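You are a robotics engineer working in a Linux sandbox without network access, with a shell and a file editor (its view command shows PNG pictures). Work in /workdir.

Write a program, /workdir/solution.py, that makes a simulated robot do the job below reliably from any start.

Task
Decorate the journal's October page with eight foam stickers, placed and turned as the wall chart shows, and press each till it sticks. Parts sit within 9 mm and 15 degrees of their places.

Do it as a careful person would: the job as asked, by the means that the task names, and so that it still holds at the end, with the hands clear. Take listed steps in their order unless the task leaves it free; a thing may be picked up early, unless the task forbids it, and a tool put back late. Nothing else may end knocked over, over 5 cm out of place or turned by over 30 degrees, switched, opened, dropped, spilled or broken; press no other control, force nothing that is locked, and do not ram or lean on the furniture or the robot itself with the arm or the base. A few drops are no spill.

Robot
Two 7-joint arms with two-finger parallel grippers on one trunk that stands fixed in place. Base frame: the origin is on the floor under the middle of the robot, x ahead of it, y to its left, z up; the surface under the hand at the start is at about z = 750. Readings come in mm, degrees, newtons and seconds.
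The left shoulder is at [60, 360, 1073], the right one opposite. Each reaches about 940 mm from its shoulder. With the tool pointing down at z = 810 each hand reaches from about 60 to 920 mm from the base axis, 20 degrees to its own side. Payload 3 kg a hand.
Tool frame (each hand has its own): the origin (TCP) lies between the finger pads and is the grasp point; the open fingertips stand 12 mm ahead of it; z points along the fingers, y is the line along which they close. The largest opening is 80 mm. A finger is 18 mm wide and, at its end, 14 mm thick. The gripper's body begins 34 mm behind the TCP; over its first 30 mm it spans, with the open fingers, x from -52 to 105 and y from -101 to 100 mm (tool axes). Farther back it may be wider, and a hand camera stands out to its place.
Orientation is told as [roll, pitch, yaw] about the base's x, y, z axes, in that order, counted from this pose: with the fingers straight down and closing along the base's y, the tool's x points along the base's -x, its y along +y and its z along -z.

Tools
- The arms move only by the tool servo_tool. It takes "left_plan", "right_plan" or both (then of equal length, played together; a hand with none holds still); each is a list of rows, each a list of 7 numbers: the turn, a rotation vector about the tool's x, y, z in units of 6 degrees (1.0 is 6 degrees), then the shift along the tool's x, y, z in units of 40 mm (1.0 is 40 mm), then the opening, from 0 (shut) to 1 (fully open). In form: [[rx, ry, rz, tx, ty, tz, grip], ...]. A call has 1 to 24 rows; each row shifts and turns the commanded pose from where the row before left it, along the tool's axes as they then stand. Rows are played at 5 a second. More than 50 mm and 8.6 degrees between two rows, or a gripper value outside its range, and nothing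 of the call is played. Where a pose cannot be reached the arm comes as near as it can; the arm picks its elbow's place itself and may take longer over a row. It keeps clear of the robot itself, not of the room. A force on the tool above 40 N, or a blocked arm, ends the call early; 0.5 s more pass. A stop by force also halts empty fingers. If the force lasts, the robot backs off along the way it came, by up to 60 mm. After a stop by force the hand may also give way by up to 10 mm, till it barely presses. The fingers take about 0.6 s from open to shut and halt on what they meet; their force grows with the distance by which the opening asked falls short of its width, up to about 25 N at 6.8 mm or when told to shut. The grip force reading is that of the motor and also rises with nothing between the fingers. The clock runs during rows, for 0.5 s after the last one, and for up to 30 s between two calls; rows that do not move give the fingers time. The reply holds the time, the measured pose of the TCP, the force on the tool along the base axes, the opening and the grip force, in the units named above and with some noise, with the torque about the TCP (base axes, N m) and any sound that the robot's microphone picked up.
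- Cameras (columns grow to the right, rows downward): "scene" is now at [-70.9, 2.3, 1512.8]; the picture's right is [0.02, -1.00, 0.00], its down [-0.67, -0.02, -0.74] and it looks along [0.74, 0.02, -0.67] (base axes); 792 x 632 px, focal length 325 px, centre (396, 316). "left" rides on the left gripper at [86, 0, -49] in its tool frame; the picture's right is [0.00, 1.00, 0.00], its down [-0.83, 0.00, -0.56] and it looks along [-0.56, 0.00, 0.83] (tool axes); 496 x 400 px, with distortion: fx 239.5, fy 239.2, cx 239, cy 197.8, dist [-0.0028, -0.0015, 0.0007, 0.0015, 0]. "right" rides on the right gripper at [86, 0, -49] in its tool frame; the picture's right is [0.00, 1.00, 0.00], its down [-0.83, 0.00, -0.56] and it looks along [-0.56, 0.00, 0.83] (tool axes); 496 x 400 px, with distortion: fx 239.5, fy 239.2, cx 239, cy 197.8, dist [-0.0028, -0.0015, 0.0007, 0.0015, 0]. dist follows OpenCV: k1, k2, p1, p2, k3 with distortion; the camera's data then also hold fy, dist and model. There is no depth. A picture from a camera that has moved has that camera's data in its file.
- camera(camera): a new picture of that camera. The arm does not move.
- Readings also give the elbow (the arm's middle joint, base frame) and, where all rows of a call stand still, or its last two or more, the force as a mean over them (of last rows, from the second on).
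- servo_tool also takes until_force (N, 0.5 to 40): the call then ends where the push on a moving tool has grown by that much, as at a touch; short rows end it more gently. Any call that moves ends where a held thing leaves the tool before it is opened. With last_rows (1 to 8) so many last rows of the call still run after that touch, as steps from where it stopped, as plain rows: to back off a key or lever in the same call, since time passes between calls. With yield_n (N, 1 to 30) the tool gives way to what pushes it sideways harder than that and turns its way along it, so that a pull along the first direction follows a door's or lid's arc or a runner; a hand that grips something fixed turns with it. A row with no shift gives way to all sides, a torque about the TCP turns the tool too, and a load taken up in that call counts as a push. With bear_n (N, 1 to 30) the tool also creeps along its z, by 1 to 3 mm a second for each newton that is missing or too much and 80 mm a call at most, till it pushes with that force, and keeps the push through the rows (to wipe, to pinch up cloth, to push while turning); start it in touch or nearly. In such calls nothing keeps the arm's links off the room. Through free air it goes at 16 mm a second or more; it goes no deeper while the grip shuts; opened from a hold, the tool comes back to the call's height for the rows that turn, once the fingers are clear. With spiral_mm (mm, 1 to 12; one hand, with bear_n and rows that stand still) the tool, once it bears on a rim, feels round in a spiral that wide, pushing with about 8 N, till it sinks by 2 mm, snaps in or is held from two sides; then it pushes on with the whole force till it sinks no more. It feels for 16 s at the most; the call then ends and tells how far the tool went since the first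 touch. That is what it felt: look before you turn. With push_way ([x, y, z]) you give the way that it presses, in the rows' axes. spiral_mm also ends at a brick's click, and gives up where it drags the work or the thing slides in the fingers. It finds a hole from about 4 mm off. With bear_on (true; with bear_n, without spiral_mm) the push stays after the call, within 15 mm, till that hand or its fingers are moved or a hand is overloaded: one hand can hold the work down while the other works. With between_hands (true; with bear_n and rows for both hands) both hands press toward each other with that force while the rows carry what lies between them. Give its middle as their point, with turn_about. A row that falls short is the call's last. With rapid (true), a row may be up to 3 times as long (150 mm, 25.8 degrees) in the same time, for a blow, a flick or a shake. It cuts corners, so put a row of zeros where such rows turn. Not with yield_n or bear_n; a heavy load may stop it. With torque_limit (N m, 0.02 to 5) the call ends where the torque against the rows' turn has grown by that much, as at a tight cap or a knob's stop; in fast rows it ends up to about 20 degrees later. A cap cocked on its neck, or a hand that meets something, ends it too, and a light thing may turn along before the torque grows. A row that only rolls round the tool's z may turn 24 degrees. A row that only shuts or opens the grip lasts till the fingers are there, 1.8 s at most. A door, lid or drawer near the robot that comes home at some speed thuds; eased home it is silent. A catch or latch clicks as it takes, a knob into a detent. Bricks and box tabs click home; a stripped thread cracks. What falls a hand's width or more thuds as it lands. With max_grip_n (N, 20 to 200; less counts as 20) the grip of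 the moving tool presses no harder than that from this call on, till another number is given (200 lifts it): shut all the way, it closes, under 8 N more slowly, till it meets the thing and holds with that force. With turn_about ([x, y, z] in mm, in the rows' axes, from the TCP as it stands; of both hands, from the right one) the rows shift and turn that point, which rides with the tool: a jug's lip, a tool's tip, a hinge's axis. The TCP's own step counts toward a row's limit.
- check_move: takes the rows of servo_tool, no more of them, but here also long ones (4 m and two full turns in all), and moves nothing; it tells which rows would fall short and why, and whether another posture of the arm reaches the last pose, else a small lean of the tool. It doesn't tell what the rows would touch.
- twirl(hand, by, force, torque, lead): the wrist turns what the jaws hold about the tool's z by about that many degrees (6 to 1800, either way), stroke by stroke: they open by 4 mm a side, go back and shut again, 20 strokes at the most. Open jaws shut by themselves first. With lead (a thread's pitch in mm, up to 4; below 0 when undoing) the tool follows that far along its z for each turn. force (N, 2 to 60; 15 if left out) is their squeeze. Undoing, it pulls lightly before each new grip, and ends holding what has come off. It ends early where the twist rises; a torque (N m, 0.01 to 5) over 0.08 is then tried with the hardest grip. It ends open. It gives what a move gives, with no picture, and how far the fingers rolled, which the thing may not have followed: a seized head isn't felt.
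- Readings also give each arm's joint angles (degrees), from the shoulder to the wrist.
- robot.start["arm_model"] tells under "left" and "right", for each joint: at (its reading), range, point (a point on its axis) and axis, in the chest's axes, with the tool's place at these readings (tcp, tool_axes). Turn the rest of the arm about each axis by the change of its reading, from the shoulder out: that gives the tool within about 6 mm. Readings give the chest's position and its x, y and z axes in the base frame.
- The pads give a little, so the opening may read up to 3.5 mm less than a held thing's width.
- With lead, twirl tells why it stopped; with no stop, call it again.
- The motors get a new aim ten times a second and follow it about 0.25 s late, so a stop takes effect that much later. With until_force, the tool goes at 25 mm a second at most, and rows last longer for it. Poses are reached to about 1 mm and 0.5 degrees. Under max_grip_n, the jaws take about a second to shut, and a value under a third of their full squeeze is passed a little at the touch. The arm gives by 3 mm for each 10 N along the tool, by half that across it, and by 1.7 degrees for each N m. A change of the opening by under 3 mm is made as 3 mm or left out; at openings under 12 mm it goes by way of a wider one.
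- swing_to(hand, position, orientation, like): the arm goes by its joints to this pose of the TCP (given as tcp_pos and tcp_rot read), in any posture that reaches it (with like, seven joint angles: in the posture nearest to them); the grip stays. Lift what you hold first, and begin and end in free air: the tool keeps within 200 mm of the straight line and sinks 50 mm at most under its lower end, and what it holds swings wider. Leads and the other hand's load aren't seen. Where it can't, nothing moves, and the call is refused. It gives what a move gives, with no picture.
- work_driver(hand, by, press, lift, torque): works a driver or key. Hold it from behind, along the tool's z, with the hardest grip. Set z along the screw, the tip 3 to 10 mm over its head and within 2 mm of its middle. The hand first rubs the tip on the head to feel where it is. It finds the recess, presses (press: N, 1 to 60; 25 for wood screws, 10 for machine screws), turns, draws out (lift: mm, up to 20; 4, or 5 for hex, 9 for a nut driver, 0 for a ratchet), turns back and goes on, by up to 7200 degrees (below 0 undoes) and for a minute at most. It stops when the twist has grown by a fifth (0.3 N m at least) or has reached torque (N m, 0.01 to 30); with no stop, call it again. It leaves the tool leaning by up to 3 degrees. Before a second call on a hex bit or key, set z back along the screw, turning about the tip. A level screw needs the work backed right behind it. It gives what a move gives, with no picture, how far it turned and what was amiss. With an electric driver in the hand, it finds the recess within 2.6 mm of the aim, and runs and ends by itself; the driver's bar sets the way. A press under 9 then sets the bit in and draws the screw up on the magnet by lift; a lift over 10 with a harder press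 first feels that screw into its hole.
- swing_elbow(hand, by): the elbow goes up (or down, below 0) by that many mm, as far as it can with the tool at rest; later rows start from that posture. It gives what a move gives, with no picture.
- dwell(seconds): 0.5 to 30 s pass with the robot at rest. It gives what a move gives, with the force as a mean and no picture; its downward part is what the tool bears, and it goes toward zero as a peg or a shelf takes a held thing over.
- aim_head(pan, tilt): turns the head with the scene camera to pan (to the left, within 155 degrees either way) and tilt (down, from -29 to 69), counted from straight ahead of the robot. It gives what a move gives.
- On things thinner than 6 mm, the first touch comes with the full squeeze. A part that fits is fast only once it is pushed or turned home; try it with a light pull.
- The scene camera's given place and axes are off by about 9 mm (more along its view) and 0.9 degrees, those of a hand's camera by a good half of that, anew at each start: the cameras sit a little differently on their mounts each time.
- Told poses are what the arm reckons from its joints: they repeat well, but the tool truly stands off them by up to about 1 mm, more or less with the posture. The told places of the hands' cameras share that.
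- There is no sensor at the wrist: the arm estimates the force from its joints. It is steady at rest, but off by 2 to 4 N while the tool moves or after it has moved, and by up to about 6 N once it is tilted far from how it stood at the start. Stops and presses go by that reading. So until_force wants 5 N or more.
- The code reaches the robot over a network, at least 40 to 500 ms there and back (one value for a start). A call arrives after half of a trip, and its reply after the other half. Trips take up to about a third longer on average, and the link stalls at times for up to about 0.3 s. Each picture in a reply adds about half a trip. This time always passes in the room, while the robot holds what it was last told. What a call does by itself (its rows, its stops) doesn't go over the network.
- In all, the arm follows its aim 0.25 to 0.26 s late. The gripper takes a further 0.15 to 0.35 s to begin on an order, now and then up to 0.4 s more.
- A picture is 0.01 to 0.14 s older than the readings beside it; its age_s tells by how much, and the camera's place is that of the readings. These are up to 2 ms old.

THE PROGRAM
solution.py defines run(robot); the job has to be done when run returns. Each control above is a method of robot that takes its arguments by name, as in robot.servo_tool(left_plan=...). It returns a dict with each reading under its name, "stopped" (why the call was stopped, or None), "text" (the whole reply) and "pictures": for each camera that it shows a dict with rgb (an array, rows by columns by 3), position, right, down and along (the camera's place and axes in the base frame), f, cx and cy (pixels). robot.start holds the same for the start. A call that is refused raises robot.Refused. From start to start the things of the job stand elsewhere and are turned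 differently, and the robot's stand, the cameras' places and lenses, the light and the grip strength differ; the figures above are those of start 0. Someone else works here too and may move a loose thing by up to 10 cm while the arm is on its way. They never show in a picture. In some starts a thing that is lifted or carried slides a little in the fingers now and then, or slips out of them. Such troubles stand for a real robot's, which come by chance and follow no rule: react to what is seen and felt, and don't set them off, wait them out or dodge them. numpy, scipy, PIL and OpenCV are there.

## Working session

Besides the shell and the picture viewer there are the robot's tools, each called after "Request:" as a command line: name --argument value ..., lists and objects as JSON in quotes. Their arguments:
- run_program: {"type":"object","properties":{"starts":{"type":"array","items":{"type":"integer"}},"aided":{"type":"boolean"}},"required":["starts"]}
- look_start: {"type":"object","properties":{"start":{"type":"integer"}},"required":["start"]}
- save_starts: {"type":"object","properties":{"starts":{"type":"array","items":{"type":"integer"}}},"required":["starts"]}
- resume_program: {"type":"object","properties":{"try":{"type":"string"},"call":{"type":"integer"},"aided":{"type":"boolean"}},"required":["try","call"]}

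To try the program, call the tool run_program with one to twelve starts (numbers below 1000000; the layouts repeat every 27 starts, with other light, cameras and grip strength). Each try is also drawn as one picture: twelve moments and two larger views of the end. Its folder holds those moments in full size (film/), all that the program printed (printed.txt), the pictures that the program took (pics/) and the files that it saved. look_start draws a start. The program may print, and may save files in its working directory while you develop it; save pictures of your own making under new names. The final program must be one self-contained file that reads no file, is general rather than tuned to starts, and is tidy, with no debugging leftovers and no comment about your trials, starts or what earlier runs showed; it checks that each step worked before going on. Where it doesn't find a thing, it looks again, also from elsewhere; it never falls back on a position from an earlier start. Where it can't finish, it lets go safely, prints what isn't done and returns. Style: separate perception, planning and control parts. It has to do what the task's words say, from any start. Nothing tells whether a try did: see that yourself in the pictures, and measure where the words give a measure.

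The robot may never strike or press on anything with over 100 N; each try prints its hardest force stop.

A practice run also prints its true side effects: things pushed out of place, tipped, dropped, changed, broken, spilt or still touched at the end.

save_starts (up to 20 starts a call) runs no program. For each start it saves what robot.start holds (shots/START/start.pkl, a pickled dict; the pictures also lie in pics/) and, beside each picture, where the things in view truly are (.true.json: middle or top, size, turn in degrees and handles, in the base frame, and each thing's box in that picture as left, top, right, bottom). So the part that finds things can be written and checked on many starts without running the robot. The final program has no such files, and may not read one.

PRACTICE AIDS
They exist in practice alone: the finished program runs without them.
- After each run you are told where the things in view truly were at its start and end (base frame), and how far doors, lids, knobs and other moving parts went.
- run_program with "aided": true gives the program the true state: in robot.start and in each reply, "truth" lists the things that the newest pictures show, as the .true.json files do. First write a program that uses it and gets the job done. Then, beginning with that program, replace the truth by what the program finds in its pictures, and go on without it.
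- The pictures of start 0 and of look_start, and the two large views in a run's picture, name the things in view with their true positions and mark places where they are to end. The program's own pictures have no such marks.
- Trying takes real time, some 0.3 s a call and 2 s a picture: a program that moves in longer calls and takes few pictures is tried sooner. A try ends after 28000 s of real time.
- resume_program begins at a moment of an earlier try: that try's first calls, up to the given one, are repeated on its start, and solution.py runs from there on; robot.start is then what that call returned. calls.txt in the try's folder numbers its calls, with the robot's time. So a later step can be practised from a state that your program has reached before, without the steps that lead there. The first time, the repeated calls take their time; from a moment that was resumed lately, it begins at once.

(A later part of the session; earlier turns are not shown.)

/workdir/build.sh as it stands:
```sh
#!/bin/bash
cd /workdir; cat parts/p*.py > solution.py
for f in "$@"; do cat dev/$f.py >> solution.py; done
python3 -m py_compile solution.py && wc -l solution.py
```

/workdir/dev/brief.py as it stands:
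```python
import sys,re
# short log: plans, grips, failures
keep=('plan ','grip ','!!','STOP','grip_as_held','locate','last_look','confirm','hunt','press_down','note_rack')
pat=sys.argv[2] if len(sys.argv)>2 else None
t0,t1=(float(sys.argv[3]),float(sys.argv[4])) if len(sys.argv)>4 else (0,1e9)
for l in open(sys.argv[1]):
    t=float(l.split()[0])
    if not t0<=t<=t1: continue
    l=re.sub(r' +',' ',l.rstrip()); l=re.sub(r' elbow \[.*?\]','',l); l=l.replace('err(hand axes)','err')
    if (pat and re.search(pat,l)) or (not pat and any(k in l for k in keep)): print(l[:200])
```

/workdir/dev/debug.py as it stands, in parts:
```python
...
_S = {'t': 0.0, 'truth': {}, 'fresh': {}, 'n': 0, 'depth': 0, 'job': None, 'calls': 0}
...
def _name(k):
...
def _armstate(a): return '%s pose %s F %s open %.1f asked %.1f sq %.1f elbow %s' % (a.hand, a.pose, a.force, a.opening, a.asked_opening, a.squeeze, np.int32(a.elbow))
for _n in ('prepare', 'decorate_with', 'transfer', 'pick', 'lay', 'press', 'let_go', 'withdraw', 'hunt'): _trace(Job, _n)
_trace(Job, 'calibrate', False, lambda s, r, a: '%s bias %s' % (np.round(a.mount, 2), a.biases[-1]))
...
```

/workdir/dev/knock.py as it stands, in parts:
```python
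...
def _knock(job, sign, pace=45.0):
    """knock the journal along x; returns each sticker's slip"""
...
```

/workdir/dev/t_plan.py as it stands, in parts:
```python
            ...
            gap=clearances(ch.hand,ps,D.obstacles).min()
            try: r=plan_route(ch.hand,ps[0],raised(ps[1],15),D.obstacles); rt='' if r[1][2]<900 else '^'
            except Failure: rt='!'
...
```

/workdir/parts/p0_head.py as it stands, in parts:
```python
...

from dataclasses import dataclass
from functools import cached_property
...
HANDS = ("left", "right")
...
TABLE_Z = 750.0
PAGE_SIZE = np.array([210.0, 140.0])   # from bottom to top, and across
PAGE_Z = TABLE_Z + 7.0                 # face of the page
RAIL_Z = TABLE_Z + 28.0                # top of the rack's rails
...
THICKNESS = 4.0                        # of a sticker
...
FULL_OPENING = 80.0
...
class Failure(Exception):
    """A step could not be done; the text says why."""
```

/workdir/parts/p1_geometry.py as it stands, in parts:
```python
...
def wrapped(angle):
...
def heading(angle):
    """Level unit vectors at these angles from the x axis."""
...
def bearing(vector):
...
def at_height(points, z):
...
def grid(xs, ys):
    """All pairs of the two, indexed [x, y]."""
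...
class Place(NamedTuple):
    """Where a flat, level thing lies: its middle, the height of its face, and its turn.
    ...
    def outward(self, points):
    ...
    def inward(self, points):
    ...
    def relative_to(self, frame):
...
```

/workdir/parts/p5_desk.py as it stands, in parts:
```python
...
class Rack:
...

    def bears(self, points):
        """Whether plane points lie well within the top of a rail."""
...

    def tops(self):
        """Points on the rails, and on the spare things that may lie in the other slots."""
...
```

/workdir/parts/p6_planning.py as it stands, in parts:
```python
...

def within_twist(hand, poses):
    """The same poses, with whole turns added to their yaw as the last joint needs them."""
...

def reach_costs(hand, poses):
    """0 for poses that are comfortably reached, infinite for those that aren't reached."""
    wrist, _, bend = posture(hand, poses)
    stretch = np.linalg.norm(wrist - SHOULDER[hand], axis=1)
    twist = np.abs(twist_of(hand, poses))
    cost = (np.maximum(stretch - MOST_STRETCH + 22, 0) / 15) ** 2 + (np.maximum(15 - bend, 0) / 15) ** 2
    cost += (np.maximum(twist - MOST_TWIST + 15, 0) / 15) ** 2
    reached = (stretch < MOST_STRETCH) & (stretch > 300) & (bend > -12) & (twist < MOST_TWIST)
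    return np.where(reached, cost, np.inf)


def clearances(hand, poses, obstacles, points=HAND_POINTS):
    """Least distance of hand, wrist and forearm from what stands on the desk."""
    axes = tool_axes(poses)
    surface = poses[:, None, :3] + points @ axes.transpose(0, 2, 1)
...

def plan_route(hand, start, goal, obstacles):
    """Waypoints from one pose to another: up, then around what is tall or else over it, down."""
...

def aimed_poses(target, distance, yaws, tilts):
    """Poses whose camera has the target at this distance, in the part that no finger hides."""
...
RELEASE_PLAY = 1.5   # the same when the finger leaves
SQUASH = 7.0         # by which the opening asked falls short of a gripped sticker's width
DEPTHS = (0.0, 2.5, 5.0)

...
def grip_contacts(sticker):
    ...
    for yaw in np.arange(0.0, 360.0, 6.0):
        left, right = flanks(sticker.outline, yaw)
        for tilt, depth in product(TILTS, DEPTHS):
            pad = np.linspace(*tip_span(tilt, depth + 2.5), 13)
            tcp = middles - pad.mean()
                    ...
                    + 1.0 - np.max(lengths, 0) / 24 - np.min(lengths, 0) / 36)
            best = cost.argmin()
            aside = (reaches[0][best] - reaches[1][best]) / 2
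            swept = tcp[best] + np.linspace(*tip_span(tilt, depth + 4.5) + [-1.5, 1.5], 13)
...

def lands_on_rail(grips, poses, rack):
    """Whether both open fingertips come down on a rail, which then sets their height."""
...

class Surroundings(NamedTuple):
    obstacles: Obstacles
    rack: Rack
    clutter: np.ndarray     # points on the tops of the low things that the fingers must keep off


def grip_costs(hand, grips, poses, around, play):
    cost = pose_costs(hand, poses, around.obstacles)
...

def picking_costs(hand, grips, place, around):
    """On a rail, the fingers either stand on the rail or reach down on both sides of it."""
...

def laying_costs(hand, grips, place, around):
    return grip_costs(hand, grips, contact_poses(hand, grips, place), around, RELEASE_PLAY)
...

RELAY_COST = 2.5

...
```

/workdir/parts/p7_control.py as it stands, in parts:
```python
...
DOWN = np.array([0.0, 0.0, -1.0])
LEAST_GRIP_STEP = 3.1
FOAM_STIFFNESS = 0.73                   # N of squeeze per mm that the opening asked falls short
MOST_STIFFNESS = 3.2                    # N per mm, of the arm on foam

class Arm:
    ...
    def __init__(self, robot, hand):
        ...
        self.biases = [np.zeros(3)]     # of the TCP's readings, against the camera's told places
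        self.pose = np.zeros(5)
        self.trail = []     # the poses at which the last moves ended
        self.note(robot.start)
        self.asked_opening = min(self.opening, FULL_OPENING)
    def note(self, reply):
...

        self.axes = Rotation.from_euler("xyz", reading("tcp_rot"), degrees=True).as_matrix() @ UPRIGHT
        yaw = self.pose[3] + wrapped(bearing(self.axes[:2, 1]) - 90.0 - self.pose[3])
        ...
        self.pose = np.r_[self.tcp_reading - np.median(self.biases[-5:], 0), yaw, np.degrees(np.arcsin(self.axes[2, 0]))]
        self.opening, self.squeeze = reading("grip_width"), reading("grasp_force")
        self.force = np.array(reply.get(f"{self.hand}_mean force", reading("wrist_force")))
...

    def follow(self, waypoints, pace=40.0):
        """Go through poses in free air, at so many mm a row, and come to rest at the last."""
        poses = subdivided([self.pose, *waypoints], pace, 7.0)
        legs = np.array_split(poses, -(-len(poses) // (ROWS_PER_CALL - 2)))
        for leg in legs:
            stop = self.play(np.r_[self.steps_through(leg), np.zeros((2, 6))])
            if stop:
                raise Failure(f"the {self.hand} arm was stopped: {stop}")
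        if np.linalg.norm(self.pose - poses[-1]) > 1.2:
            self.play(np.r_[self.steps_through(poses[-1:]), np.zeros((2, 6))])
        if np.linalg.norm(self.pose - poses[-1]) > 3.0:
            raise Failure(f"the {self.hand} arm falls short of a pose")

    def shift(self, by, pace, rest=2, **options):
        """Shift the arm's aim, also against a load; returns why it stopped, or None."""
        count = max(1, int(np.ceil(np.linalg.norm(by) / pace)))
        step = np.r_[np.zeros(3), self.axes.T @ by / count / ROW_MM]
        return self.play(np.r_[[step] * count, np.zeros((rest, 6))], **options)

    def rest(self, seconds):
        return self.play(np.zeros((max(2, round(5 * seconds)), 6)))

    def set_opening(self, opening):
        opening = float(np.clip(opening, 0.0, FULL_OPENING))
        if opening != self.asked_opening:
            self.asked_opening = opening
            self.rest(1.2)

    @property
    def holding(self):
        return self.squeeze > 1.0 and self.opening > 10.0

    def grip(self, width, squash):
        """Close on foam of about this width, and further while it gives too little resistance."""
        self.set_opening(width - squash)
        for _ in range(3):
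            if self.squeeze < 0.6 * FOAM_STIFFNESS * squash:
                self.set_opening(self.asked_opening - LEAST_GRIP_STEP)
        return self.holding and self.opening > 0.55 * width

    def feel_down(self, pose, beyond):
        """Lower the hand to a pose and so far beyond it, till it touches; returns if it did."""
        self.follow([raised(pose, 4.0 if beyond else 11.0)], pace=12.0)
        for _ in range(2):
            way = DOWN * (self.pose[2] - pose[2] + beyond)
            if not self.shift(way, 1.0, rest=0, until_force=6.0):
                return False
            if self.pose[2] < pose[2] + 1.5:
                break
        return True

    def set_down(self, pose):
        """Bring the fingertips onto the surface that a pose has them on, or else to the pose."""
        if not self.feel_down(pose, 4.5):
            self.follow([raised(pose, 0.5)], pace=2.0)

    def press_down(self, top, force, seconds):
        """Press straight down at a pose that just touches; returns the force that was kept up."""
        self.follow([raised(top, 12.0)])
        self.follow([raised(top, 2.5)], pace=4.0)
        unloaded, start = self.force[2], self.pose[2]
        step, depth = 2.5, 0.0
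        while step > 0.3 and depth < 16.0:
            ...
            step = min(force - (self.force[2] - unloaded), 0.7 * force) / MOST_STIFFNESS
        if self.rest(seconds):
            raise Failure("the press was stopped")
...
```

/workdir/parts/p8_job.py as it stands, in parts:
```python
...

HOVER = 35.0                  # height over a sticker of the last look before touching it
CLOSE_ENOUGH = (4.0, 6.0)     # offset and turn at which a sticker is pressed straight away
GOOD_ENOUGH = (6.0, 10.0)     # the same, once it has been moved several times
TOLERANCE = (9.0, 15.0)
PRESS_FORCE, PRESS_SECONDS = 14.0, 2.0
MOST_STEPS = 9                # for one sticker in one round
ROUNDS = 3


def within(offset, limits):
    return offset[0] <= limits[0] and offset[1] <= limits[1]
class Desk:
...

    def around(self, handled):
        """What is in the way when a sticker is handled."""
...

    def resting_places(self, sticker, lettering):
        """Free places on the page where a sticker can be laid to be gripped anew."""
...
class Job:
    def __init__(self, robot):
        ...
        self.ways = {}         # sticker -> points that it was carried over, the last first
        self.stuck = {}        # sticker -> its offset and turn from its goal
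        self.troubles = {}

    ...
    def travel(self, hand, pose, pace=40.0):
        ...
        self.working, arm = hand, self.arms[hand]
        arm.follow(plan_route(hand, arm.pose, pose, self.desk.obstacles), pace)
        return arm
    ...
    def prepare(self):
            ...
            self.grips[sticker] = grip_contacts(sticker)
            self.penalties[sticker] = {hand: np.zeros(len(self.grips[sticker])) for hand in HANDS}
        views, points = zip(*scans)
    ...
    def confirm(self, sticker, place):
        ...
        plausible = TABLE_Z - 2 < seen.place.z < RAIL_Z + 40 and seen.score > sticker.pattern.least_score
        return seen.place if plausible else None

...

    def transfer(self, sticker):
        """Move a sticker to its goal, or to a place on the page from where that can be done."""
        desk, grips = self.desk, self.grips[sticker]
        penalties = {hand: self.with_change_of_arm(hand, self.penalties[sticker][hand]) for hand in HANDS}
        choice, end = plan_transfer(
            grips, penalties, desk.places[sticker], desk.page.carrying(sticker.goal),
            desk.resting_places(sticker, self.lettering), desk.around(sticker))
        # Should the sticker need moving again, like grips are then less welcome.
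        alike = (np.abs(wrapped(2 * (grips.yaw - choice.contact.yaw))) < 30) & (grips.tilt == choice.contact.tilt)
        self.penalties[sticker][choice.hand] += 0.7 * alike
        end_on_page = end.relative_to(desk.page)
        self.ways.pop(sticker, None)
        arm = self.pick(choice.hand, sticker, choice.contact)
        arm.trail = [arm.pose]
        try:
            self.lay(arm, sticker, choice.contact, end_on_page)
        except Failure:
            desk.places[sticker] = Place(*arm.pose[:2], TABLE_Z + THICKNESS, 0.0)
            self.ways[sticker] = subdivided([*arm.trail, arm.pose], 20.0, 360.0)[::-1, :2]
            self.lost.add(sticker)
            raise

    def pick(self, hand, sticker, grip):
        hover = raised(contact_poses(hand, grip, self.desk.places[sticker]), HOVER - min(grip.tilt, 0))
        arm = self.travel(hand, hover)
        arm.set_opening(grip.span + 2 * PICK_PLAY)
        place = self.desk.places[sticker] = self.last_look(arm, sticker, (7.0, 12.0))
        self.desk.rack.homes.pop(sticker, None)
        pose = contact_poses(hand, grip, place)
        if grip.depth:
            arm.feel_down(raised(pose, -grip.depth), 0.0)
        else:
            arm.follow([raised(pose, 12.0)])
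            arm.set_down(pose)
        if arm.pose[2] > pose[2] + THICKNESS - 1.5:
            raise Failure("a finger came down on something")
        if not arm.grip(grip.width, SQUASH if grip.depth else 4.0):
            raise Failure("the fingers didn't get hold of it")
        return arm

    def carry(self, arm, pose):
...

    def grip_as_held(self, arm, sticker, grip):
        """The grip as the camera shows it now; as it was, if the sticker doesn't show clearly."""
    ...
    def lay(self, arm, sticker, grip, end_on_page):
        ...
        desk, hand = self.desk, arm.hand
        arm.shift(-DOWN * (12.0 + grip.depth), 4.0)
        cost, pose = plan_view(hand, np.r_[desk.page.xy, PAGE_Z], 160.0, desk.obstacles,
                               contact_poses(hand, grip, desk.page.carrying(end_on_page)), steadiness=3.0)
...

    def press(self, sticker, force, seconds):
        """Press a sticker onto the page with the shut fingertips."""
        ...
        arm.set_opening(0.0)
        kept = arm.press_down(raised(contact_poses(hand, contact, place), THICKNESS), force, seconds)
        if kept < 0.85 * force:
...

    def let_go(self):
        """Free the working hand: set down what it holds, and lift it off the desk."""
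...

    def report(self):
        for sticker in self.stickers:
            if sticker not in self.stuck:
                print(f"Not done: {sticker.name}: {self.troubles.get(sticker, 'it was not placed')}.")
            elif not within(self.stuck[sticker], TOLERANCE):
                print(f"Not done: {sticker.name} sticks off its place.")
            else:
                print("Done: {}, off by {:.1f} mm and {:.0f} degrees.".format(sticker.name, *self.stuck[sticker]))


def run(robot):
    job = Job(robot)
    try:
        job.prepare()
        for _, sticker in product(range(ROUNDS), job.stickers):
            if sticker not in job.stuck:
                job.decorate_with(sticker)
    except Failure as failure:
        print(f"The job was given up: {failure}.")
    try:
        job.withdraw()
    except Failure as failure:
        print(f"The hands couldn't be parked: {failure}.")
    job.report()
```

```bash
cd /workdir && python3 - <<'EOF'
import re
def sub(f,a,b):
    s=open(f).read(); assert s.count(a)==1,(f,a,s.count(a)); open(f,'w').write(s.replace(a,b))
def between(f,a,b,new):
    s=open(f).read(); i=s.index(a); j=s.index(b,i) if b else len(s); open(f,'w').write(s[:i]+new+s[j:])
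P='parts/p6_planning.py'
between(P,'def reach_costs','def clearances','''def reach_costs(hand, poses):
    """0 for poses that are comfortably reached, infinite for those that aren't reached."""
    wrist, _, bend = posture(hand, poses)
    stretch = np.linalg.norm(wrist - SHOULDER[hand], axis=1)
    twist = np.abs(twist_of(hand, poses))
    excesses = [stretch - MOST_STRETCH + 22, 15 - bend, twist - MOST_TWIST + 15]
    cost = np.sum((np.maximum(excesses, 0) / 15) ** 2, 0)
    reached = (stretch < MOST_STRETCH) & (stretch > 300) & (bend > -12) & (twist < MOST_TWIST)
    other_hand = PARKED[hand][:2] * [1, -1]
    reached &= np.linalg.norm(poses[:, :2] - other_hand, axis=1) > 300
    return np.where(reached, cost, np.inf)


''')
between(P,'def plan_route','def aimed_poses','''def room_below(poses, obstacles):
    """How far the TCP is from standing over anything taller than the rack."""
    return obstacles.gap(at_height(poses[:, :2], RAIL_Z + 25.0))


def level_route(hand, start, goal, obstacles, floor, margin, berth):
    """Waypoints up to a height, around what stands in the way, and down; or None.

    The hand keeps a margin from all things, and what it holds a berth from being over tall
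    ones, unless the ends of the route are closer than that themselves.
    """
    points = np.r_[HAND_POINTS, FINGER_POINTS]
    first, last = ends = np.array([raised(end, max(floor - end[2], 0.0)) for end in (start, goal)])
    margin = min(margin, *clearances(hand, ends, obstacles, points) - 1.5)
    berth = min(berth, *room_below(ends, obstacles) - 1.5)

    def passable(one, other):
        poses = subdivided([one, other], 15.0, 6.0)
        return (np.isfinite(reach_costs(hand, poses)[:-1]).all()
                and room_below(poses, obstacles).min() >= berth
                and clearances(hand, poses, obstacles, points).min() >= margin)

    if passable(first, last):
        return [first, last, goal]
    rings = (radius * heading(np.arange(0.0, 360.0, 45.0)) for radius in (60, 130, 210, 300))
    shifts = np.pad(np.r_[[[0.0, 0.0]], *rings], ((0, 0), (0, 3)))
    exits = [pose for pose in first + shifts if passable(first, pose)]
    entries = [pose for pose in last + shifts if passable(pose, last)]
    routes = [[first, one, other, last, goal] for one, other in product(exits, entries)]
    routes.sort(key=lambda route: np.linalg.norm(np.diff(route, axis=0)[:, :3], axis=1).sum())
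    return next((route for route in routes if passable(route[1], route[2])), None)


def plan_route(hand, start, goal, obstacles, carrying):
    """Waypoints from one pose to another, as low as the things on the desk allow."""
    berth, over_all = 12.0 if carrying else -np.inf, obstacles.highest + 45.0
    for limits in ((CARRY_Z, 25.0, berth), (CARRY_Z, 14.0, berth), (CARRY_Z + 40, 14.0, berth),
                   (over_all - 50, 14.0, berth), (over_all, 14.0, berth), (over_all, 14.0, -np.inf)):
        route = level_route(hand, start, goal, obstacles, *limits)
        if route:
            return route
    raise Failure(f"the {hand} arm has no free way")


''')
sub(P,'SQUASH = 7.0         # by which the opening asked falls short of a gripped sticker\'s width\n','SQUASH = 6.0         # the most by which the opening asked falls short of a sticker\'s width\n')
sub(P,'''        left, right = flanks(sticker.outline, yaw)
        for tilt''','''        left, right = flanks(sticker.outline, yaw)
        swivelled = [flanks(sticker.outline, yaw + by) for by in (-10, -5, 5, 10)]
        for tilt''')
sub(P,'''            best = cost.argmin()
            aside''','''            narrowest = np.min([one(stations).max(1) + other(stations).max(1)
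                                for one, other in swivelled], 0)
            cost += 1.85 * np.maximum(width - narrowest, 0)
            best = cost.argmin()
            aside''')
between(P,'def lands_on_rail','class Surroundings','')
between(P,'class Surroundings','def grip_costs','''class Surroundings(NamedTuple):
    obstacles: Obstacles
    clutter: np.ndarray     # points on the tops of the low things that the fingers must keep off


''')
between(P,'def picking_costs','def laying_costs','''def on_rail(place):
    return place.z == RAIL_Z + THICKNESS


def picking_costs(hand, grips, place, around):
    """Only on a rail can the fingers reach under a sticker, which gives the surer hold."""
    poses = contact_poses(hand, grips, place)
    poses[:, 2] -= grips.depth
    cost = grip_costs(hand, grips, poses, around, PICK_PLAY)
    if on_rail(place):
        return cost + 1.5 * (grips.depth == 0)
    return np.where(grips.depth == 0, cost, np.inf)


''')
sub(P,'RELAY_COST = 2.5','RELAY_COST = 1.2')
between('parts/p5_desk.py','    def bears','    def tops','')

C='parts/p7_control.py'
sub(C,'''LEAST_GRIP_STEP = 3.1
FOAM_STIFFNESS = 0.73                   # N of squeeze per mm that the opening asked falls short
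''','''LEAST_GRIP_STEP = 3.2
GENTLEST_GRIP = 20.0
FOAM_SQUEEZE = (1.8, 12.0)              # least and most that a well gripped sticker answers with
''')
sub(C,'''        self.pose = np.zeros(5)
        self.trail = []     # the poses at which the last moves ended
''','''        self.touches = []               # how far above their reckoned heights surfaces were met
        self.trail = []                 # the poses at which the last moves ended
        self.pose = np.zeros(5)
''')
between(C,'        self.axes = Rotation','        self.opening, self.squeeze','''        turn = Rotation.from_euler("xyz", reading("tcp_rot"), degrees=True)
        self.axes = turn.as_matrix() @ UPRIGHT
        yaw = self.pose[3] + wrapped(bearing(self.axes[:2, 1]) - 90.0 - self.pose[3])
        tilt = np.degrees(np.arcsin(self.axes[2, 0]))
        self.tcp_reading = np.array(reading("tcp_pos"))
        self.pose = np.r_[self.tcp_reading - np.median(self.biases[-5:], 0), yaw, tilt]
''')
between(C,'    def follow','    def shift','''    def follow(self, waypoints, pace=40.0):
        """Go through poses in free air, at so many mm a row, and come to rest at the last."""
        ahead = subdivided([self.pose, *waypoints], pace, 7.0)
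        goal, carrying, false_alarms = ahead[-1:], self.holding, 0
        while len(ahead):
            leg = ahead[:ROWS_PER_CALL - 2]
            stop = self.play(np.r_[self.steps_through(leg), np.zeros((2, 6))])
            if not stop:
                ahead = ahead[len(leg):]
                continue
            # Foam that gives in the grip may lose touch with a pad for a moment.
            false_alarms += 1
            if "left the tool" not in stop or self.holding != carrying or false_alarms > 5:
                raise Failure(f"the {self.hand} arm was stopped: {stop}")
            nearest = np.linalg.norm((leg - self.pose) * [1, 1, 1, 5, 5], axis=1).argmin()
            ahead = np.r_[subdivided([self.pose, leg[nearest]], pace, 7.0), ahead[nearest + 1:]]
        if 1.2 < np.linalg.norm(self.pose - goal) < 8.0:
            self.play(np.r_[self.steps_through(goal), np.zeros((2, 6))])
        if np.linalg.norm(self.pose - goal) > 3.0:
            raise Failure(f"the {self.hand} arm falls short of a pose")

''')
between(C,'    def set_opening','    def press_down','''    def set_opening(self, opening):
        """Move the fingers, and wait till they and the foam between them have settled."""
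        opening = float(np.clip(opening, 0.0, FULL_OPENING))
        if opening == self.asked_opening:
            return
        self.asked_opening = opening
        for _ in range(5):
            stop = self.play(np.zeros((7, 6)), max_grip_n=GENTLEST_GRIP)
            if not stop and (self.opening < 10.0 or self.squeeze < FOAM_SQUEEZE[1]):
                break

    @property
    def holding(self):
        return self.squeeze > 0.9 and self.opening > 10.0

    def grip(self, width, squash):
        """Close on foam of about this width; returns whether it feels like that."""
        self.set_opening(width - squash)
        if self.squeeze < FOAM_SQUEEZE[0]:
            self.set_opening(self.asked_opening - LEAST_GRIP_STEP)
        return self.holding and self.squeeze < FOAM_SQUEEZE[1]

    def feel_down(self, pose, beyond):
        """Lower the hand to a pose and so far beyond it, till it touches; returns if it did."""
        self.follow([raised(pose, 4.0 if beyond else 11.0)], pace=12.0)
        for _ in range(3):
            way = DOWN * (self.pose[2] - pose[2] + beyond)
            if not self.shift(way, 1.0, rest=0, until_force=6.0):
                return False
            if self.pose[2] < pose[2] + self.touch_height + 1.0:
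                break
        return True

    @property
    def touch_height(self):
        """How far above a surface's reckoned height the fingertips meet it."""
        return float(np.median(self.touches)) if self.touches else 1.0

    def set_down(self, pose):
        """Bring the fingertips onto the surface that a pose has them on, or else to the pose."""
        if not self.feel_down(pose, 4.5):
            self.follow([raised(pose, self.touch_height + 0.5)], pace=2.0)
        elif abs(self.pose[2] - pose[2]) < 2.5:
            self.touches.append(self.pose[2] - pose[2])

''')
sub(C,'''    def rest(self, seconds):
        return self.play(np.zeros((max(2, round(5 * seconds)), 6)))

''','')
sub(C,'if self.rest(seconds):','if self.play(np.zeros((round(5 * seconds), 6))):')
sub(C,"unloaded, start = self.force[2], self.pose[2]","unloaded, start = self.force[2], self.pose[2]")

J='parts/p8_job.py'
between(J,'HOVER = 35.0','def within','''HOVER = 35.0                  # height over a sticker of the last look before touching it
CLOSE_ENOUGH = (4.0, 6.0)     # offset and turn at which a sticker is left where it lies
GOOD_ENOUGH = (6.0, 10.0)     # the same, once it has been moved several times
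TOLERANCE = (9.0, 15.0)
PRESS_FORCE, PRESS_SECONDS = 9.0, 2.0
MOST_STEPS = 6                # in a row, to bring one sticker to its goal
ROUNDS = 4


''')
between(J,'    def around(self','    def resting_places','''    def levelled(self, place):
        """A place of roughly measured height, put on the rail or page that it is about level with."""
        if abs(place.z - RAIL_Z - THICKNESS) < 4.0 and self.rack.covers(place.xy):
            return place._replace(z=RAIL_Z + THICKNESS)
        if abs(place.z - PAGE_Z - THICKNESS) < 3.0 and self.on_page(place):
            return place._replace(z=PAGE_Z + THICKNESS)
        return place

    def around(self, handled):
        """What is in the way when a sticker is handled."""
        spine = PAGE_SIZE[1] / 2
        facing_page = grid(np.arange(-105.0, 106.0, 3.0), np.arange(spine + 1, spine + 40, 4.0))
        points = [self.rack.tops(),
                  at_height(self.page.outward(facing_page.reshape(-1, 2)), self.page.z + 8.0)]
        for sticker, place in self.places.items():
            if sticker is not handled:
                rings = np.r_[sticker.outline[::3], 0.5 * sticker.outline[::12]]
                points.append(at_height(place.outward(rings), place.z))
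        return Surroundings(self.obstacles, np.concatenate(points))

''')
sub('parts/p5_desk.py','    def tops','''    def covers(self, point):
        across, along = self.place.inward(point)
        return (self.rails[0] - 25 < across < self.rails[-1] + 25
                and self.ends[0] < along < self.ends[1])

    def tops''')
sub(J,'''        self.stuck = {}        # sticker -> its offset and turn from its goal
''','''        self.moves = Counter()
        self.placed, self.pressed = set(), set()
''')
sub('parts/p0_head.py','from dataclasses','from collections import Counter\nfrom dataclasses')
sub(J,'arm.follow(plan_route(hand, arm.pose, pose, self.desk.obstacles), pace)','arm.follow(plan_route(hand, arm.pose, pose, self.desk.obstacles, arm.holding), pace)')
sub(J,'return seen.place if plausible else None','return self.desk.levelled(seen.place) if plausible else None')
between(J,'    def transfer','    def grip_as_held','''    def transfer(self, sticker):
        """Move a sticker to its goal, or to a place on the page from where that can be done."""
        desk, grips, source = self.desk, self.grips[sticker], self.desk.places[sticker]
        penalties = {}
        for hand, arm in self.arms.items():
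            # Skimming over a rail takes a hand that has felt how high things are.
            skimming = (grips.depth == 0) & (on_rail(source) and not arm.touches)
            penalties[hand] = self.with_change_of_arm(hand, self.penalties[sticker] + 10 * skimming)
        choice, end = plan_transfer(
            grips, penalties, source, desk.page.carrying(sticker.goal),
            desk.resting_places(sticker, self.lettering), desk.around(sticker))
        # Should the sticker need moving again, like grips are then less welcome.
        alike = np.abs(wrapped(2 * (grips.yaw - choice.contact.yaw))) < 20
        self.penalties[sticker] += 0.5 * alike * (1 + (grips.tilt == choice.contact.tilt))
        end_on_page = end.relative_to(desk.page)
        self.ways.pop(sticker, None)
        self.pressed.clear()    # the fingers may brush any of them loose
        arm = self.pick(choice.hand, sticker, choice.contact)
        arm.trail = [arm.pose]
        try:
            self.lay(arm, sticker, choice.contact, end_on_page)
        except Failure:
            desk.places[sticker] = Place(*arm.pose[:2], TABLE_Z + THICKNESS, 0.0)
            self.ways[sticker] = subdivided([*arm.trail, arm.pose], 20.0, 360.0)[::-1, :2]
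            self.lost.add(sticker)
            raise
        self.moves[sticker] += 1

    def pick(self, hand, sticker, grip):
        hover = contact_poses(hand, grip, self.desk.places[sticker])
        arm = self.travel(hand, raised(hover, HOVER - min(grip.tilt, 0)))
        arm.set_opening(grip.span + 2 * PICK_PLAY)
        place = self.desk.places[sticker] = self.last_look(arm, sticker, (7.0, 12.0))
        self.desk.rack.homes.pop(sticker, None)
        pose = contact_poses(hand, grip, place)
        if on_rail(place):
            arm.feel_down(raised(pose, arm.touch_height - (grip.depth or -0.7)), 0.0)
        else:
            arm.follow([raised(pose, 12.0)])
            arm.set_down(pose)
        if arm.pose[2] > pose[2] + arm.touch_height + THICKNESS - 1.5:
            raise Failure("a finger came down on something")
        if not arm.grip(grip.width, SQUASH if grip.depth else 0.75 * SQUASH):
            raise Failure("the fingers didn't get hold of it")
        return arm

    def carry(self, arm, pose):
        """Take a held sticker to a pose."""
        if arm.holding:
            self.travel(arm.hand, pose, pace=25.0)
        if not arm.holding:
            raise Failure("it slipped out of the fingers")

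''')
sub(J,'self.penalties[sticker] = {hand: np.zeros(len(self.grips[sticker])) for hand in HANDS}','self.penalties[sticker] = np.zeros(len(self.grips[sticker]))')
sub(J,'        arm.shift(-DOWN * (12.0 + grip.depth), 4.0)\n','        arm.follow([raised(arm.pose, 12.0 + grip.depth)], pace=4.0)\n')
sub(J,'def press(self, sticker, force, seconds):','def press(self, sticker):')
between(J,'        kept = arm.press_down','    def let_go','''        top = raised(contact_poses(hand, contact, place), THICKNESS)
        if arm.press_down(top, PRESS_FORCE, PRESS_SECONDS) < 0.8 * PRESS_FORCE:
            raise Failure("it wasn't pressed hard enough")

    # --- the steps of the job ---

    def offset(self, sticker):
        """How far a sticker is from its goal, by what was last seen."""
        return self.desk.places[sticker].offset_from(self.desk.page.carrying(sticker.goal))

    def give_up_step(self, sticker, failure):
        self.troubles[sticker] = str(failure)
        self.let_go()

    def bring_to_goal(self, sticker):
        """Look and move a sticker in turn, until it is seen to lie at its goal."""
        for steps_left in range(MOST_STEPS, -1, -1):
            try:
                self.locate(sticker)
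                limits = CLOSE_ENOUGH if self.moves[sticker] < 3 else GOOD_ENOUGH
                if within(self.offset(sticker), limits):
                    self.placed.add(sticker)
                    return
                if steps_left:
                    self.transfer(sticker)
            except Failure as failure:
                self.give_up_step(sticker, failure)

    def fasten(self, sticker):
        """Press a placed sticker; after a press that didn't work, look for it and press anew."""
        for attempt in range(3):
            try:
                if attempt:
                    self.locate(sticker)
                if within(self.offset(sticker), TOLERANCE):
                    self.press(sticker)
                    self.pressed.add(sticker)
                return
            except Failure as failure:
                self.give_up_step(sticker, failure)

    def inspect(self):
        """Look at the page, and strike off the stickers that aren't at their goals any more."""
        for sticker in filter(self.placed.copy().__contains__, self.stickers):
            try:
                self.locate(sticker)
                if not within(self.offset(sticker), np.add(GOOD_ENOUGH, 1.0)):
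                    raise Failure("it was shifted from its place")
            except Failure as failure:
                self.troubles[sticker] = str(failure)
                self.placed.discard(sticker)
                self.pressed.discard(sticker)

    def decorate(self):
        for _ in range(ROUNDS):
            for sticker in 2 * self.stickers:
                if sticker not in self.placed:
                    self.bring_to_goal(sticker)
            for sticker in self.stickers:
                if sticker in self.placed - self.pressed:
                    self.fasten(sticker)
            self.inspect()
            if len(self.pressed) == len(self.stickers):
                return

''')
between(J,'    def report',None,'''    def report(self):
        for sticker in self.stickers:
            if sticker in self.pressed:
                distance, turn = self.offset(sticker)
                print(f"Done: {sticker.name}, off by {distance:.1f} mm and {turn:.0f} degrees.")
            else:
                trouble = self.troubles.get(sticker, "it wasn't placed and pressed")
                print(f"Not done: {sticker.name}: {trouble}.")


def run(robot):
    job = Job(robot)
    try:
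        job.prepare()
        job.decorate()
    except Failure as failure:
        print(f"The job was given up: {failure}.")
    try:
        job.withdraw()
    except Failure as failure:
        print(f"The hands couldn't be parked: {failure}.")
    job.report()
''')
sub('dev/debug.py',"'prepare', 'decorate_with',","'prepare', 'bring_to_goal', 'fasten', 'inspect',")
sub('dev/t_plan.py',"raised(ps[1],15),D.obstacles); rt='' if r[1][2]<900 else '^'","raised(ps[1],15),D.obstacles,True); rt='' if r[1][2]<820 else '^%d'%r[1][2]")
EOF
./build.sh debug && timeout 550 python3 dev/t_plan.py 0 2 5 9 18 26
```

```text
1800 solution.py
grips 2.8s
0 [0. 0.] [781. -86.] -9.0 3s ice c:R60/-20/2 c1.9 g17 L276/0/0 c0.3 g40 |donut:L258/0/5 c2.6 g10^897 |ice l:R54/-8/5 c0.5 g29 L294/-25/0 c5.0 g10 |macar:R186/25/0 c6.1 g16 |straw:L270/-8/5 c1.1 g29 |cupca:R108/0/5 c-1.2 g31 L72/14/0 c2.6 g23 |chees:R132/0/0 c2.0 g32 |choco:R72/0/5 c1.8 g30 
2 [   0. -100.] [ 764. -175.] -1.0 4s ice c:R96/-8/5 c-0.1 g27 L276/0/0 c0.3 g40 |donut:R90/0/5 c1.6 g29 L294/0/0 c0.2 g17 |ice l:R60/0/5 c-0.2 g31 L294/-25/0 c5.0 g10 |macar:R0/-8/0 c1.9 g14 |straw:R90/8/5 c0.4 g29 |cupca:R108/0/5 c-1.2 g30 R72/14/0 c2.6 g23 |chees:R132/0/0 c2.0 g32 |choco:R72/0/5 c1.8 g30 
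5 [   0. -100.] [ 750. -172.] 0.0 3s ice c:R96/-8/5 c-0.8 g27 L276/0/0 c0.3 g40 |donut:R90/0/5 c1.6 g27 L294/0/0 c0.2 g17 |ice l:R60/0/5 c-0.2 g31 L294/-25/0 c5.0 g10 |macar:R0/-8/0 c1.7 g14 |straw:R90/8/5 c0.4 g29 |cupca:R108/0/5 c-1.2 g32 R72/14/0 c2.6 g23 |chees:R132/0/0 c2.0 g32 |choco:R72/0/5 c1.8 g30 
9 [0. 0.] [769. -78.] 19.0 3s ice c:R60/-20/2 c3.6 g17 L276/0/0 c0.3 g40 |donut:L294/0/0 c1.7 g17 |ice l:R60/0/5 c-0.2 g31 L294/-25/0 c5.0 g10 |macar:R54/-20/2 c8.6 g17 R0/-8/0 c0.2 g14 |straw:L270/-8/5 c0.7 g29 |cupca:R108/0/5 c-1.2 g30 L72/14/0 c2.6 g23 |chees:R132/0/0 c2.0 g32 |choco:R72/0/5 c1.8 g30 
18 [0. 0.] [797. -87.] 4.0 3s ice c:R180/25/0 c8.3 g23 L276/0/0 c0.3 g40 |donut:L246/0/5 c3.2 g16^897 |ice l:R54/-14/2 c0.7 g26 L294/-25/0 c5.0 g10 |macar:R186/25/0 c6.9 g16 |straw:L270/-20/5 c2.0 g16 |cupca:R108/0/5 c-1.2 g30 L72/14/0 c2.6 g23 |chees:R132/8/0 c2.1 g29 |choco:R72/0/5 c1.8 g30 
26 [0. 0.] [769. -79.] -2.0 3s ice c:R60/-20/2 c1.9 g17 L276/0/0 c0.3 g40 |donut:R90/0/5 c1.6 g32 L294/0/0 c0.2 g17 |ice l:R60/-8/5 c0.3 g29 L294/-25/0 c5.0 g10 |macar:R0/-20/0 c5.2 g17 |straw:L270/-8/5 c0.5 g26 |cupca:R108/0/5 c-1.2 g30 L72/14/0 c2.6 g23 |chees:R132/0/0 c2.0 g32 |choco:R72/0/5 c1.8 g30 
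```

```bash
cd /workdir && cat > dev/fin.py <<'EOF'

_run = run
def run(robot):
    _run(robot); job = _S['job']; out = open('fin.txt', 'w')
    print('t %.0f' % _S['t'], 'moves', [job.moves[k] for k in job.stickers], file=out, flush=True)
    try:
        slips, text = _knock(job, -1)
        print(text, ' '.join('%s %.1f' % (_name(k)[:5], np.linalg.norm(s[0])) for k, s in slips.items()), file=out, flush=True)
        job.see_page(); job.withdraw()
    except Exception as e:
        print('knock failed', repr(e), file=out, flush=True)
EOF
./build.sh debug knock fin
```

```text
1838 solution.py
```

Request:
run_program --starts '[108,99]' --aided true

```text
start 108: the program ran to its end; ended at 10718 s after 4266 calls; force stops 0; side effects: none; picture: runs/021_start108/film.png
truly, at the start (base frame, mm): foam ice cream sticker middle [848.0, -97.0, 780.0], turned -99.0 degrees; foam donut sticker middle [730.0, -22.0, 780.0], turned -99.0 degrees; foam ice lolly sticker middle [789.0, -31.0, 780.0], turned -99.0 degrees; foam macaron sticker middle [856.0, -41.0, 780.0], turned -99.0 degrees; foam cupcake sticker middle [713.0, -133.0, 780.0], turned -99.0 degrees; foam cheesecake sticker middle [781.0, -86.0, 780.0], turned -99.0 degrees; foam chocolate cake sticker middle [772.0, -142.0, 780.0], turned -99.0 degrees; foam strawberry sticker middle [721.0, -78.0, 780.0], turned -99.0 degrees; grey fineliner cap middle [704.0, 147.0, 879.0], turned 170.0 degrees; pink highlighter cap middle [675.0, 135.0, 866.0], turned 77.0 degrees; magenta gel pen cap middle [658.0, 103.0, 885.0], turned 67.0 degrees; mint highlighter cap middle [728.0, 125.0, 866.0], turned 119.0 degrees; black fineliner cap middle [669.0, 79.0, 879.0], turned 64.0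 degrees; blue fineliner cap middle [693.0, 68.0, 879.0], turned 82.0 degrees; lilac highlighter cap middle [724.0, 85.0, 866.0], turned 78.0 degrees; grey fineliner middle [703.0, 138.0, 824.0], turned 170.0 degrees
truly, at the end (base frame, mm): foam ice cream sticker middle [661.0, 267.0, 759.0], turned -79.0 degrees; foam donut sticker middle [669.0, 222.0, 759.0], turned -91.0 degrees; foam ice lolly sticker middle [661.0, 181.0, 759.0], turned -114.0 degrees; foam macaron sticker middle [594.0, 182.0, 759.0], turned -90.0 degrees; foam cupcake sticker middle [511.0, 275.0, 759.0], turned -70.0 degrees; foam cheesecake sticker middle [507.0, 232.0, 759.0], turned -90.0 degrees; foam chocolate cake sticker middle [784.0, -137.0, 772.0], turned -80.0 degrees; foam strawberry sticker middle [557.0, 280.0, 759.0], turned -90.0 degrees; sticker pack end flap middle [535.0, 516.0, 764.0], turned to -0.0 degrees (shut 0.0, open 178.0); sticker sheet fold middle [541.0, 515.0, 762.0], turned to -0.0 degrees (shut 0.0, open 70.0); gold tassel middle [503.0, 495.0, 751.0], turned -70.0 degrees; cheesecake sticker middle [557.0, 518.0, 762.0], turned -94.0 degrees; cupcake sticker middle [558.0, 548.0, 762.0], turned -94.0 degrees; macaron sticker middle [563.0, 479.0, 761.0], turned -91.0 degrees; sticker sheet fold middle [572.0, 513.0, 761.0], turned to 0.0 degrees (shut 0.0, open 70.0); sticker book cover middle [570.0, 495.0, 757.0], turned to -0.0 degrees (shut 0.0, open 175.0)
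truly, parts that move: thermal printer design dial turns from -45 (shut) to 45 (open) degrees: -0 at the start, -0 to -0 on the way, -0 at the end; print key slides from 0 (shut) to 2 (open) mm: -0 at the start, -0 to -0 on the way, -0 at the end; thermal printer power switch slides from 0 (shut) to 10 (open) mm: 0 at the start, 0 to 0 on the way, 0 at the end; thermal printer lid turns from 0 (shut) to 105 (open) degrees: -0 at the start, -0 to -0 on the way, -0 at the end; sticker sheet fold turns from 0 (shut) to 70 (open) degrees: -0 at the start, -0 to -0 on the way, -0 at the end; sticker sheet fold turns from 0 (shut) to 70 (open) degrees: -0 at the start, -0 to -0 on the way, -0 at the end; sticker sheet fold turns from 0 (shut) to 70 (open) degrees: 0 at the start, 0 to 0 on the way, 0 at the end; sticker book cover turns from 0 (shut) to 175 (open) degrees: -0 at the start, -0 to -0 on the way, -0 at the end
Done: the sticker for 28 mm from the page's left and 30 mm from its top, off by 1.8 mm and 0 degrees.
Done: the sticker for 77 mm from the page's left and 24 mm from its top, off by 0.8 mm and 1 degrees.
Done: the sticker for 120 mm from the page's left and 33 mm from its top, off by 0.7 mm and 4 degrees.
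Done: the sticker for 119 mm from the page's left and 99 mm from its top, off by 1.5 mm and 0 degrees.
Done: the sticker for 19 mm from the page's left and 135 mm from its top, off by 0.9 mm and 0 degrees.
Done: the sticker for 23 mm from the page's left and 183 mm from its top, off by 0.9 mm and 0 degrees.
Done: the sticker for 68 mm from the page's left and 185 mm from its top, off by 1.7 mm and 0 degrees.
Not done: the sticker for 117 mm from the page's left and 180 mm from its top: the left arm falls short of a pose.

start 99: the program ran to its end; ended at 16633 s after 5667 calls; force stops 0; side effects: none; picture: runs/021_start99/film.png
truly, at the start (base frame, mm): foam ice cream sticker middle [865.0, -82.0, 780.0], turned -86.0 degrees; foam donut sticker middle [732.0, -36.0, 780.0], turned -86.0 degrees; foam ice lolly sticker middle [792.0, -32.0, 780.0], turned -86.0 degrees; foam macaron sticker middle [860.0, -26.0, 780.0], turned -86.0 degrees; foam cupcake sticker middle [741.0, -148.0, 780.0], turned -86.0 degrees; foam cheesecake sticker middle [797.0, -87.0, 780.0], turned -86.0 degrees; foam chocolate cake sticker middle [801.0, -143.0, 780.0], turned -86.0 degrees; foam strawberry sticker middle [737.0, -92.0, 780.0], turned -86.0 degrees; thermal printer design dial middle [629.0, -252.0, 807.0], turned to -0.0 degrees (shut -45.0, open 45.0); thermal printer power switch middle [625.0, -299.0, 805.0], slid to 0.0 (shut 0.0, open 10.0); print key middle [627.0, -280.0, 802.0], slid to -0.0 (shut 0.0, open 2.0); thermal printer lid middle [699.0, -280.0, 805.0], turned to -0.0 degrees (shut 0.0, open 105.0); magenta gel pen cap middle [658.0, 103.0, 885.0], turned 67.0 degrees; grey fineliner cap middle [704.0, 147.0, 879.0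], turned 170.0 degrees; pink highlighter cap middle [675.0, 135.0, 866.0], turned 77.0 degrees; thermal printer middle [642.0, -280.0, 778.0], turned -90.0 degrees
truly, at the end (base frame, mm): foam ice cream sticker middle [809.0, -26.0, 777.0], turned -78.0 degrees; foam donut sticker middle [667.0, 223.0, 759.0], turned -89.0 degrees; foam ice lolly sticker middle [806.0, -26.0, 772.0], turned -94.0 degrees; foam macaron sticker middle [592.0, 182.0, 759.0], turned -90.0 degrees; foam cupcake sticker middle [508.0, 274.0, 759.0], turned -67.0 degrees; foam cheesecake sticker middle [505.0, 231.0, 759.0], turned -92.0 degrees; foam chocolate cake sticker middle [513.0, 182.0, 759.0], turned -109.0 degrees; foam strawberry sticker middle [556.0, 281.0, 759.0], turned -89.0 degrees; gold tassel middle [503.0, 495.0, 751.0], turned -70.0 degrees; cheesecake sticker middle [557.0, 518.0, 762.0], turned -94.0 degrees; cupcake sticker middle [558.0, 548.0, 762.0], turned -94.0 degrees; macaron sticker middle [563.0, 479.0, 761.0], turned -91.0 degrees; sticker sheet fold middle [572.0, 513.0, 761.0], turned to 0.0 degrees (shut 0.0, open 70.0); sticker book cover middle [570.0, 495.0, 757.0], turned to -0.0 degrees (shut 0.0, open 175.0); washi tape roll middle [535.0, 618.0, 757.0], turned -20.0 degrees; sticker book middle [570.0, 495.0, 753.0], turned -94.0 degrees
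truly, parts that move: thermal printer design dial turns from -45 (shut) to 45 (open) degrees: -0 at the start, -0 to -0 on the way, -0 at the end; thermal printer power switch slides from 0 (shut) to 10 (open) mm: 0 at the start, 0 to 0 on the way, 0 at the end; print key slides from 0 (shut) to 2 (open) mm: -0 at the start, -0 to -0 on the way, -0 at the end; thermal printer lid turns from 0 (shut) to 105 (open) degrees: -0 at the start, -0 to -0 on the way, -0 at the end; sticker pack end flap turns from 0 (shut) to 178 (open) degrees: -0 at the start, -0 to -0 on the way, -0 at the end; sticker sheet fold turns from 0 (shut) to 70 (open) degrees: -0 at the start, -0 to -0 on the way, 0 at the end; sticker sheet fold turns from 0 (shut) to 70 (open) degrees: -0 at the start, -0 to -0 on the way, -0 at the end; sticker sheet fold turns from 0 (shut) to 70 (open) degrees: 0 at the start, 0 to 0 on the way, 0 at the end
Not done: the sticker for 28 mm from the page's left and 30 mm from its top: the left arm falls short of a pose.
Done: the sticker for 76 mm from the page's left and 24 mm from its top, off by 1.1 mm and 0 degrees.
Not done: the sticker for 120 mm from the page's left and 33 mm from its top: it wasn't found.
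Done: the sticker for 119 mm from the page's left and 99 mm from its top, off by 3.2 mm and 0 degrees.
Done: the sticker for 19 mm from the page's left and 136 mm from its top, off by 0.3 mm and 2 degrees.
Done: the sticker for 23 mm from the page's left and 183 mm from its top, off by 0.9 mm and 2 degrees.
Done: the sticker for 68 mm from the page's left and 185 mm from its top, off by 1.5 mm and 2 degrees.
Done: the sticker for 117 mm from the page's left and 180 mm from its top, off by 1.8 mm and 3 degrees.
```

```bash
cd /workdir; cat runs/021_start*/fin.txt; for s in 108 99; do echo == $s; python3 dev/brief.py runs/021_start$s/log.txt ' pick | grip |!! (pick|lay|press|hunt)|STOP' 0 1100 | sed -E 's/F \[[^]]*\] //; s/stopped in //; s/; the comman//; s/ (left|right) pose//' | cut -c1-135 | head -62; done
```

```text
t 10683 moves [3, 1, 2, 1, 1, 2, 1, 0]
page moved [-18.9   0.6] -0.0  ice c 0.1 donut 0.0 ice l 0.0 macar 0.0 straw 0.1 cupca 0.1 chees 0.1
t 16588 moves [1, 1, 0, 1, 1, 2, 1, 1]
page moved [-19.1  -0.1] 0.5  donut 0.1 macar 0.1 straw 0.0 cupca 0.1 chees 0.0
== 108
 83.3 c44 pick right ice cream <x-1.1 y-4.7 yaw60 t-20 d2.5 o45.4 w45.3 c1.9>
 100.4 c50 STOP row 7 (right hand): the held thing left the tool; the comma [849.4 -99.5 790.4 41.3 -20. ] open 38.9 asked 39.3 sq 0.2
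 102.5 c51 grip 45.26 6.00 -> True [849.3 -99.4 790.4 41.3 -20. ] open 40.9 asked 39.3 sq 5.5
 197.8 c88 !! hunt Failure it wasn't found
 278.7 c122 !! hunt Failure it wasn't found
 353.2 c151 !! hunt Failure it wasn't found
 424.3 c181 !! hunt Failure it wasn't found
 500.1 c214 !! hunt Failure it wasn't found
 567.7 c243 !! hunt Failure it wasn't found
 573.3 c246 pick left donut <x0.4 y-1.7 yaw252 t0 d5.0 o32.7 w32.7 c0.9>
 587.9 c252 STOP row 4 (left hand): the held thing left the tool [ 727.6 -23.7 786.4 -116. 0.3] open 23.0 asked 26.7 sq 17.6
 590.4 c253 grip 32.67 6.00 -> True [ 727.6 -23.7 786.5 -116. 0.3] open 27.7 asked 26.7 sq 4.9
 620.0 c269 pick right ice lolly <x-1.2 y-4.9 yaw66 t-14 d5.0 o32.7 w32.7 c1.5>
 634.3 c273 STOP row 7 (right hand): the held thing left the tool; the comma [786.2 -35.7 840.6 77.9 -14.2] open 36.7 asked 41.7 sq 13.
 636.4 c275 !! pick Failure it wasn't where it had been seen
 812.8 c344 !! hunt Failure it wasn't found
1008.5 c418 !! hunt Failure it wasn't found
== 99
 92.3 c43 pick right ice cream <x-1.7 y-5.5 yaw60 t-25 d2.5 o45.2 w45.2 c2.8>
 111.2 c49 grip 45.18 6.00 -> True [867. -84.6 791.7 54.1 -25. ] open 39.9 asked 39.2 sq 5.1
 230.5 c92 !! hunt Failure it wasn't found
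 317.0 c123 !! hunt Failure it wasn't found
 400.0 c152 !! hunt Failure it wasn't found
 481.1 c183 !! hunt Failure it wasn't found
 562.8 c214 !! hunt Failure it wasn't found
 637.8 c242 !! hunt Failure it wasn't found
 644.1 c245 pick left donut <x1.9 y2.1 yaw246 t-8 d5.0 o32.6 w32.6 c0.7>
 662.7 c251 grip 32.62 6.00 -> True [ 733. -34.8 787.7 -108.7 -7.9] open 27.0 asked 26.6 sq 5.2
 697.3 c267 pick right ice lolly <x-1.9 y-7.8 yaw72 t-14 d5.0 o32.9 w32.8 c0.9>
 712.6 c271 STOP row 3 (right hand): the held thing left the tool; the comma [793.3 -41.3 840.5 96.3 -14. ] open 41.6 asked 41.9 sq 3.0
 736.1 c282 grip 32.83 6.00 -> False [793.9 -40.4 790.8 96.1 -14.1] open 33.3 asked 26.8 sq 18.4
 736.1 c282 !! pick Failure the fingers didn't get hold of it
 946.4 c354 !! hunt Failure it wasn't found
```

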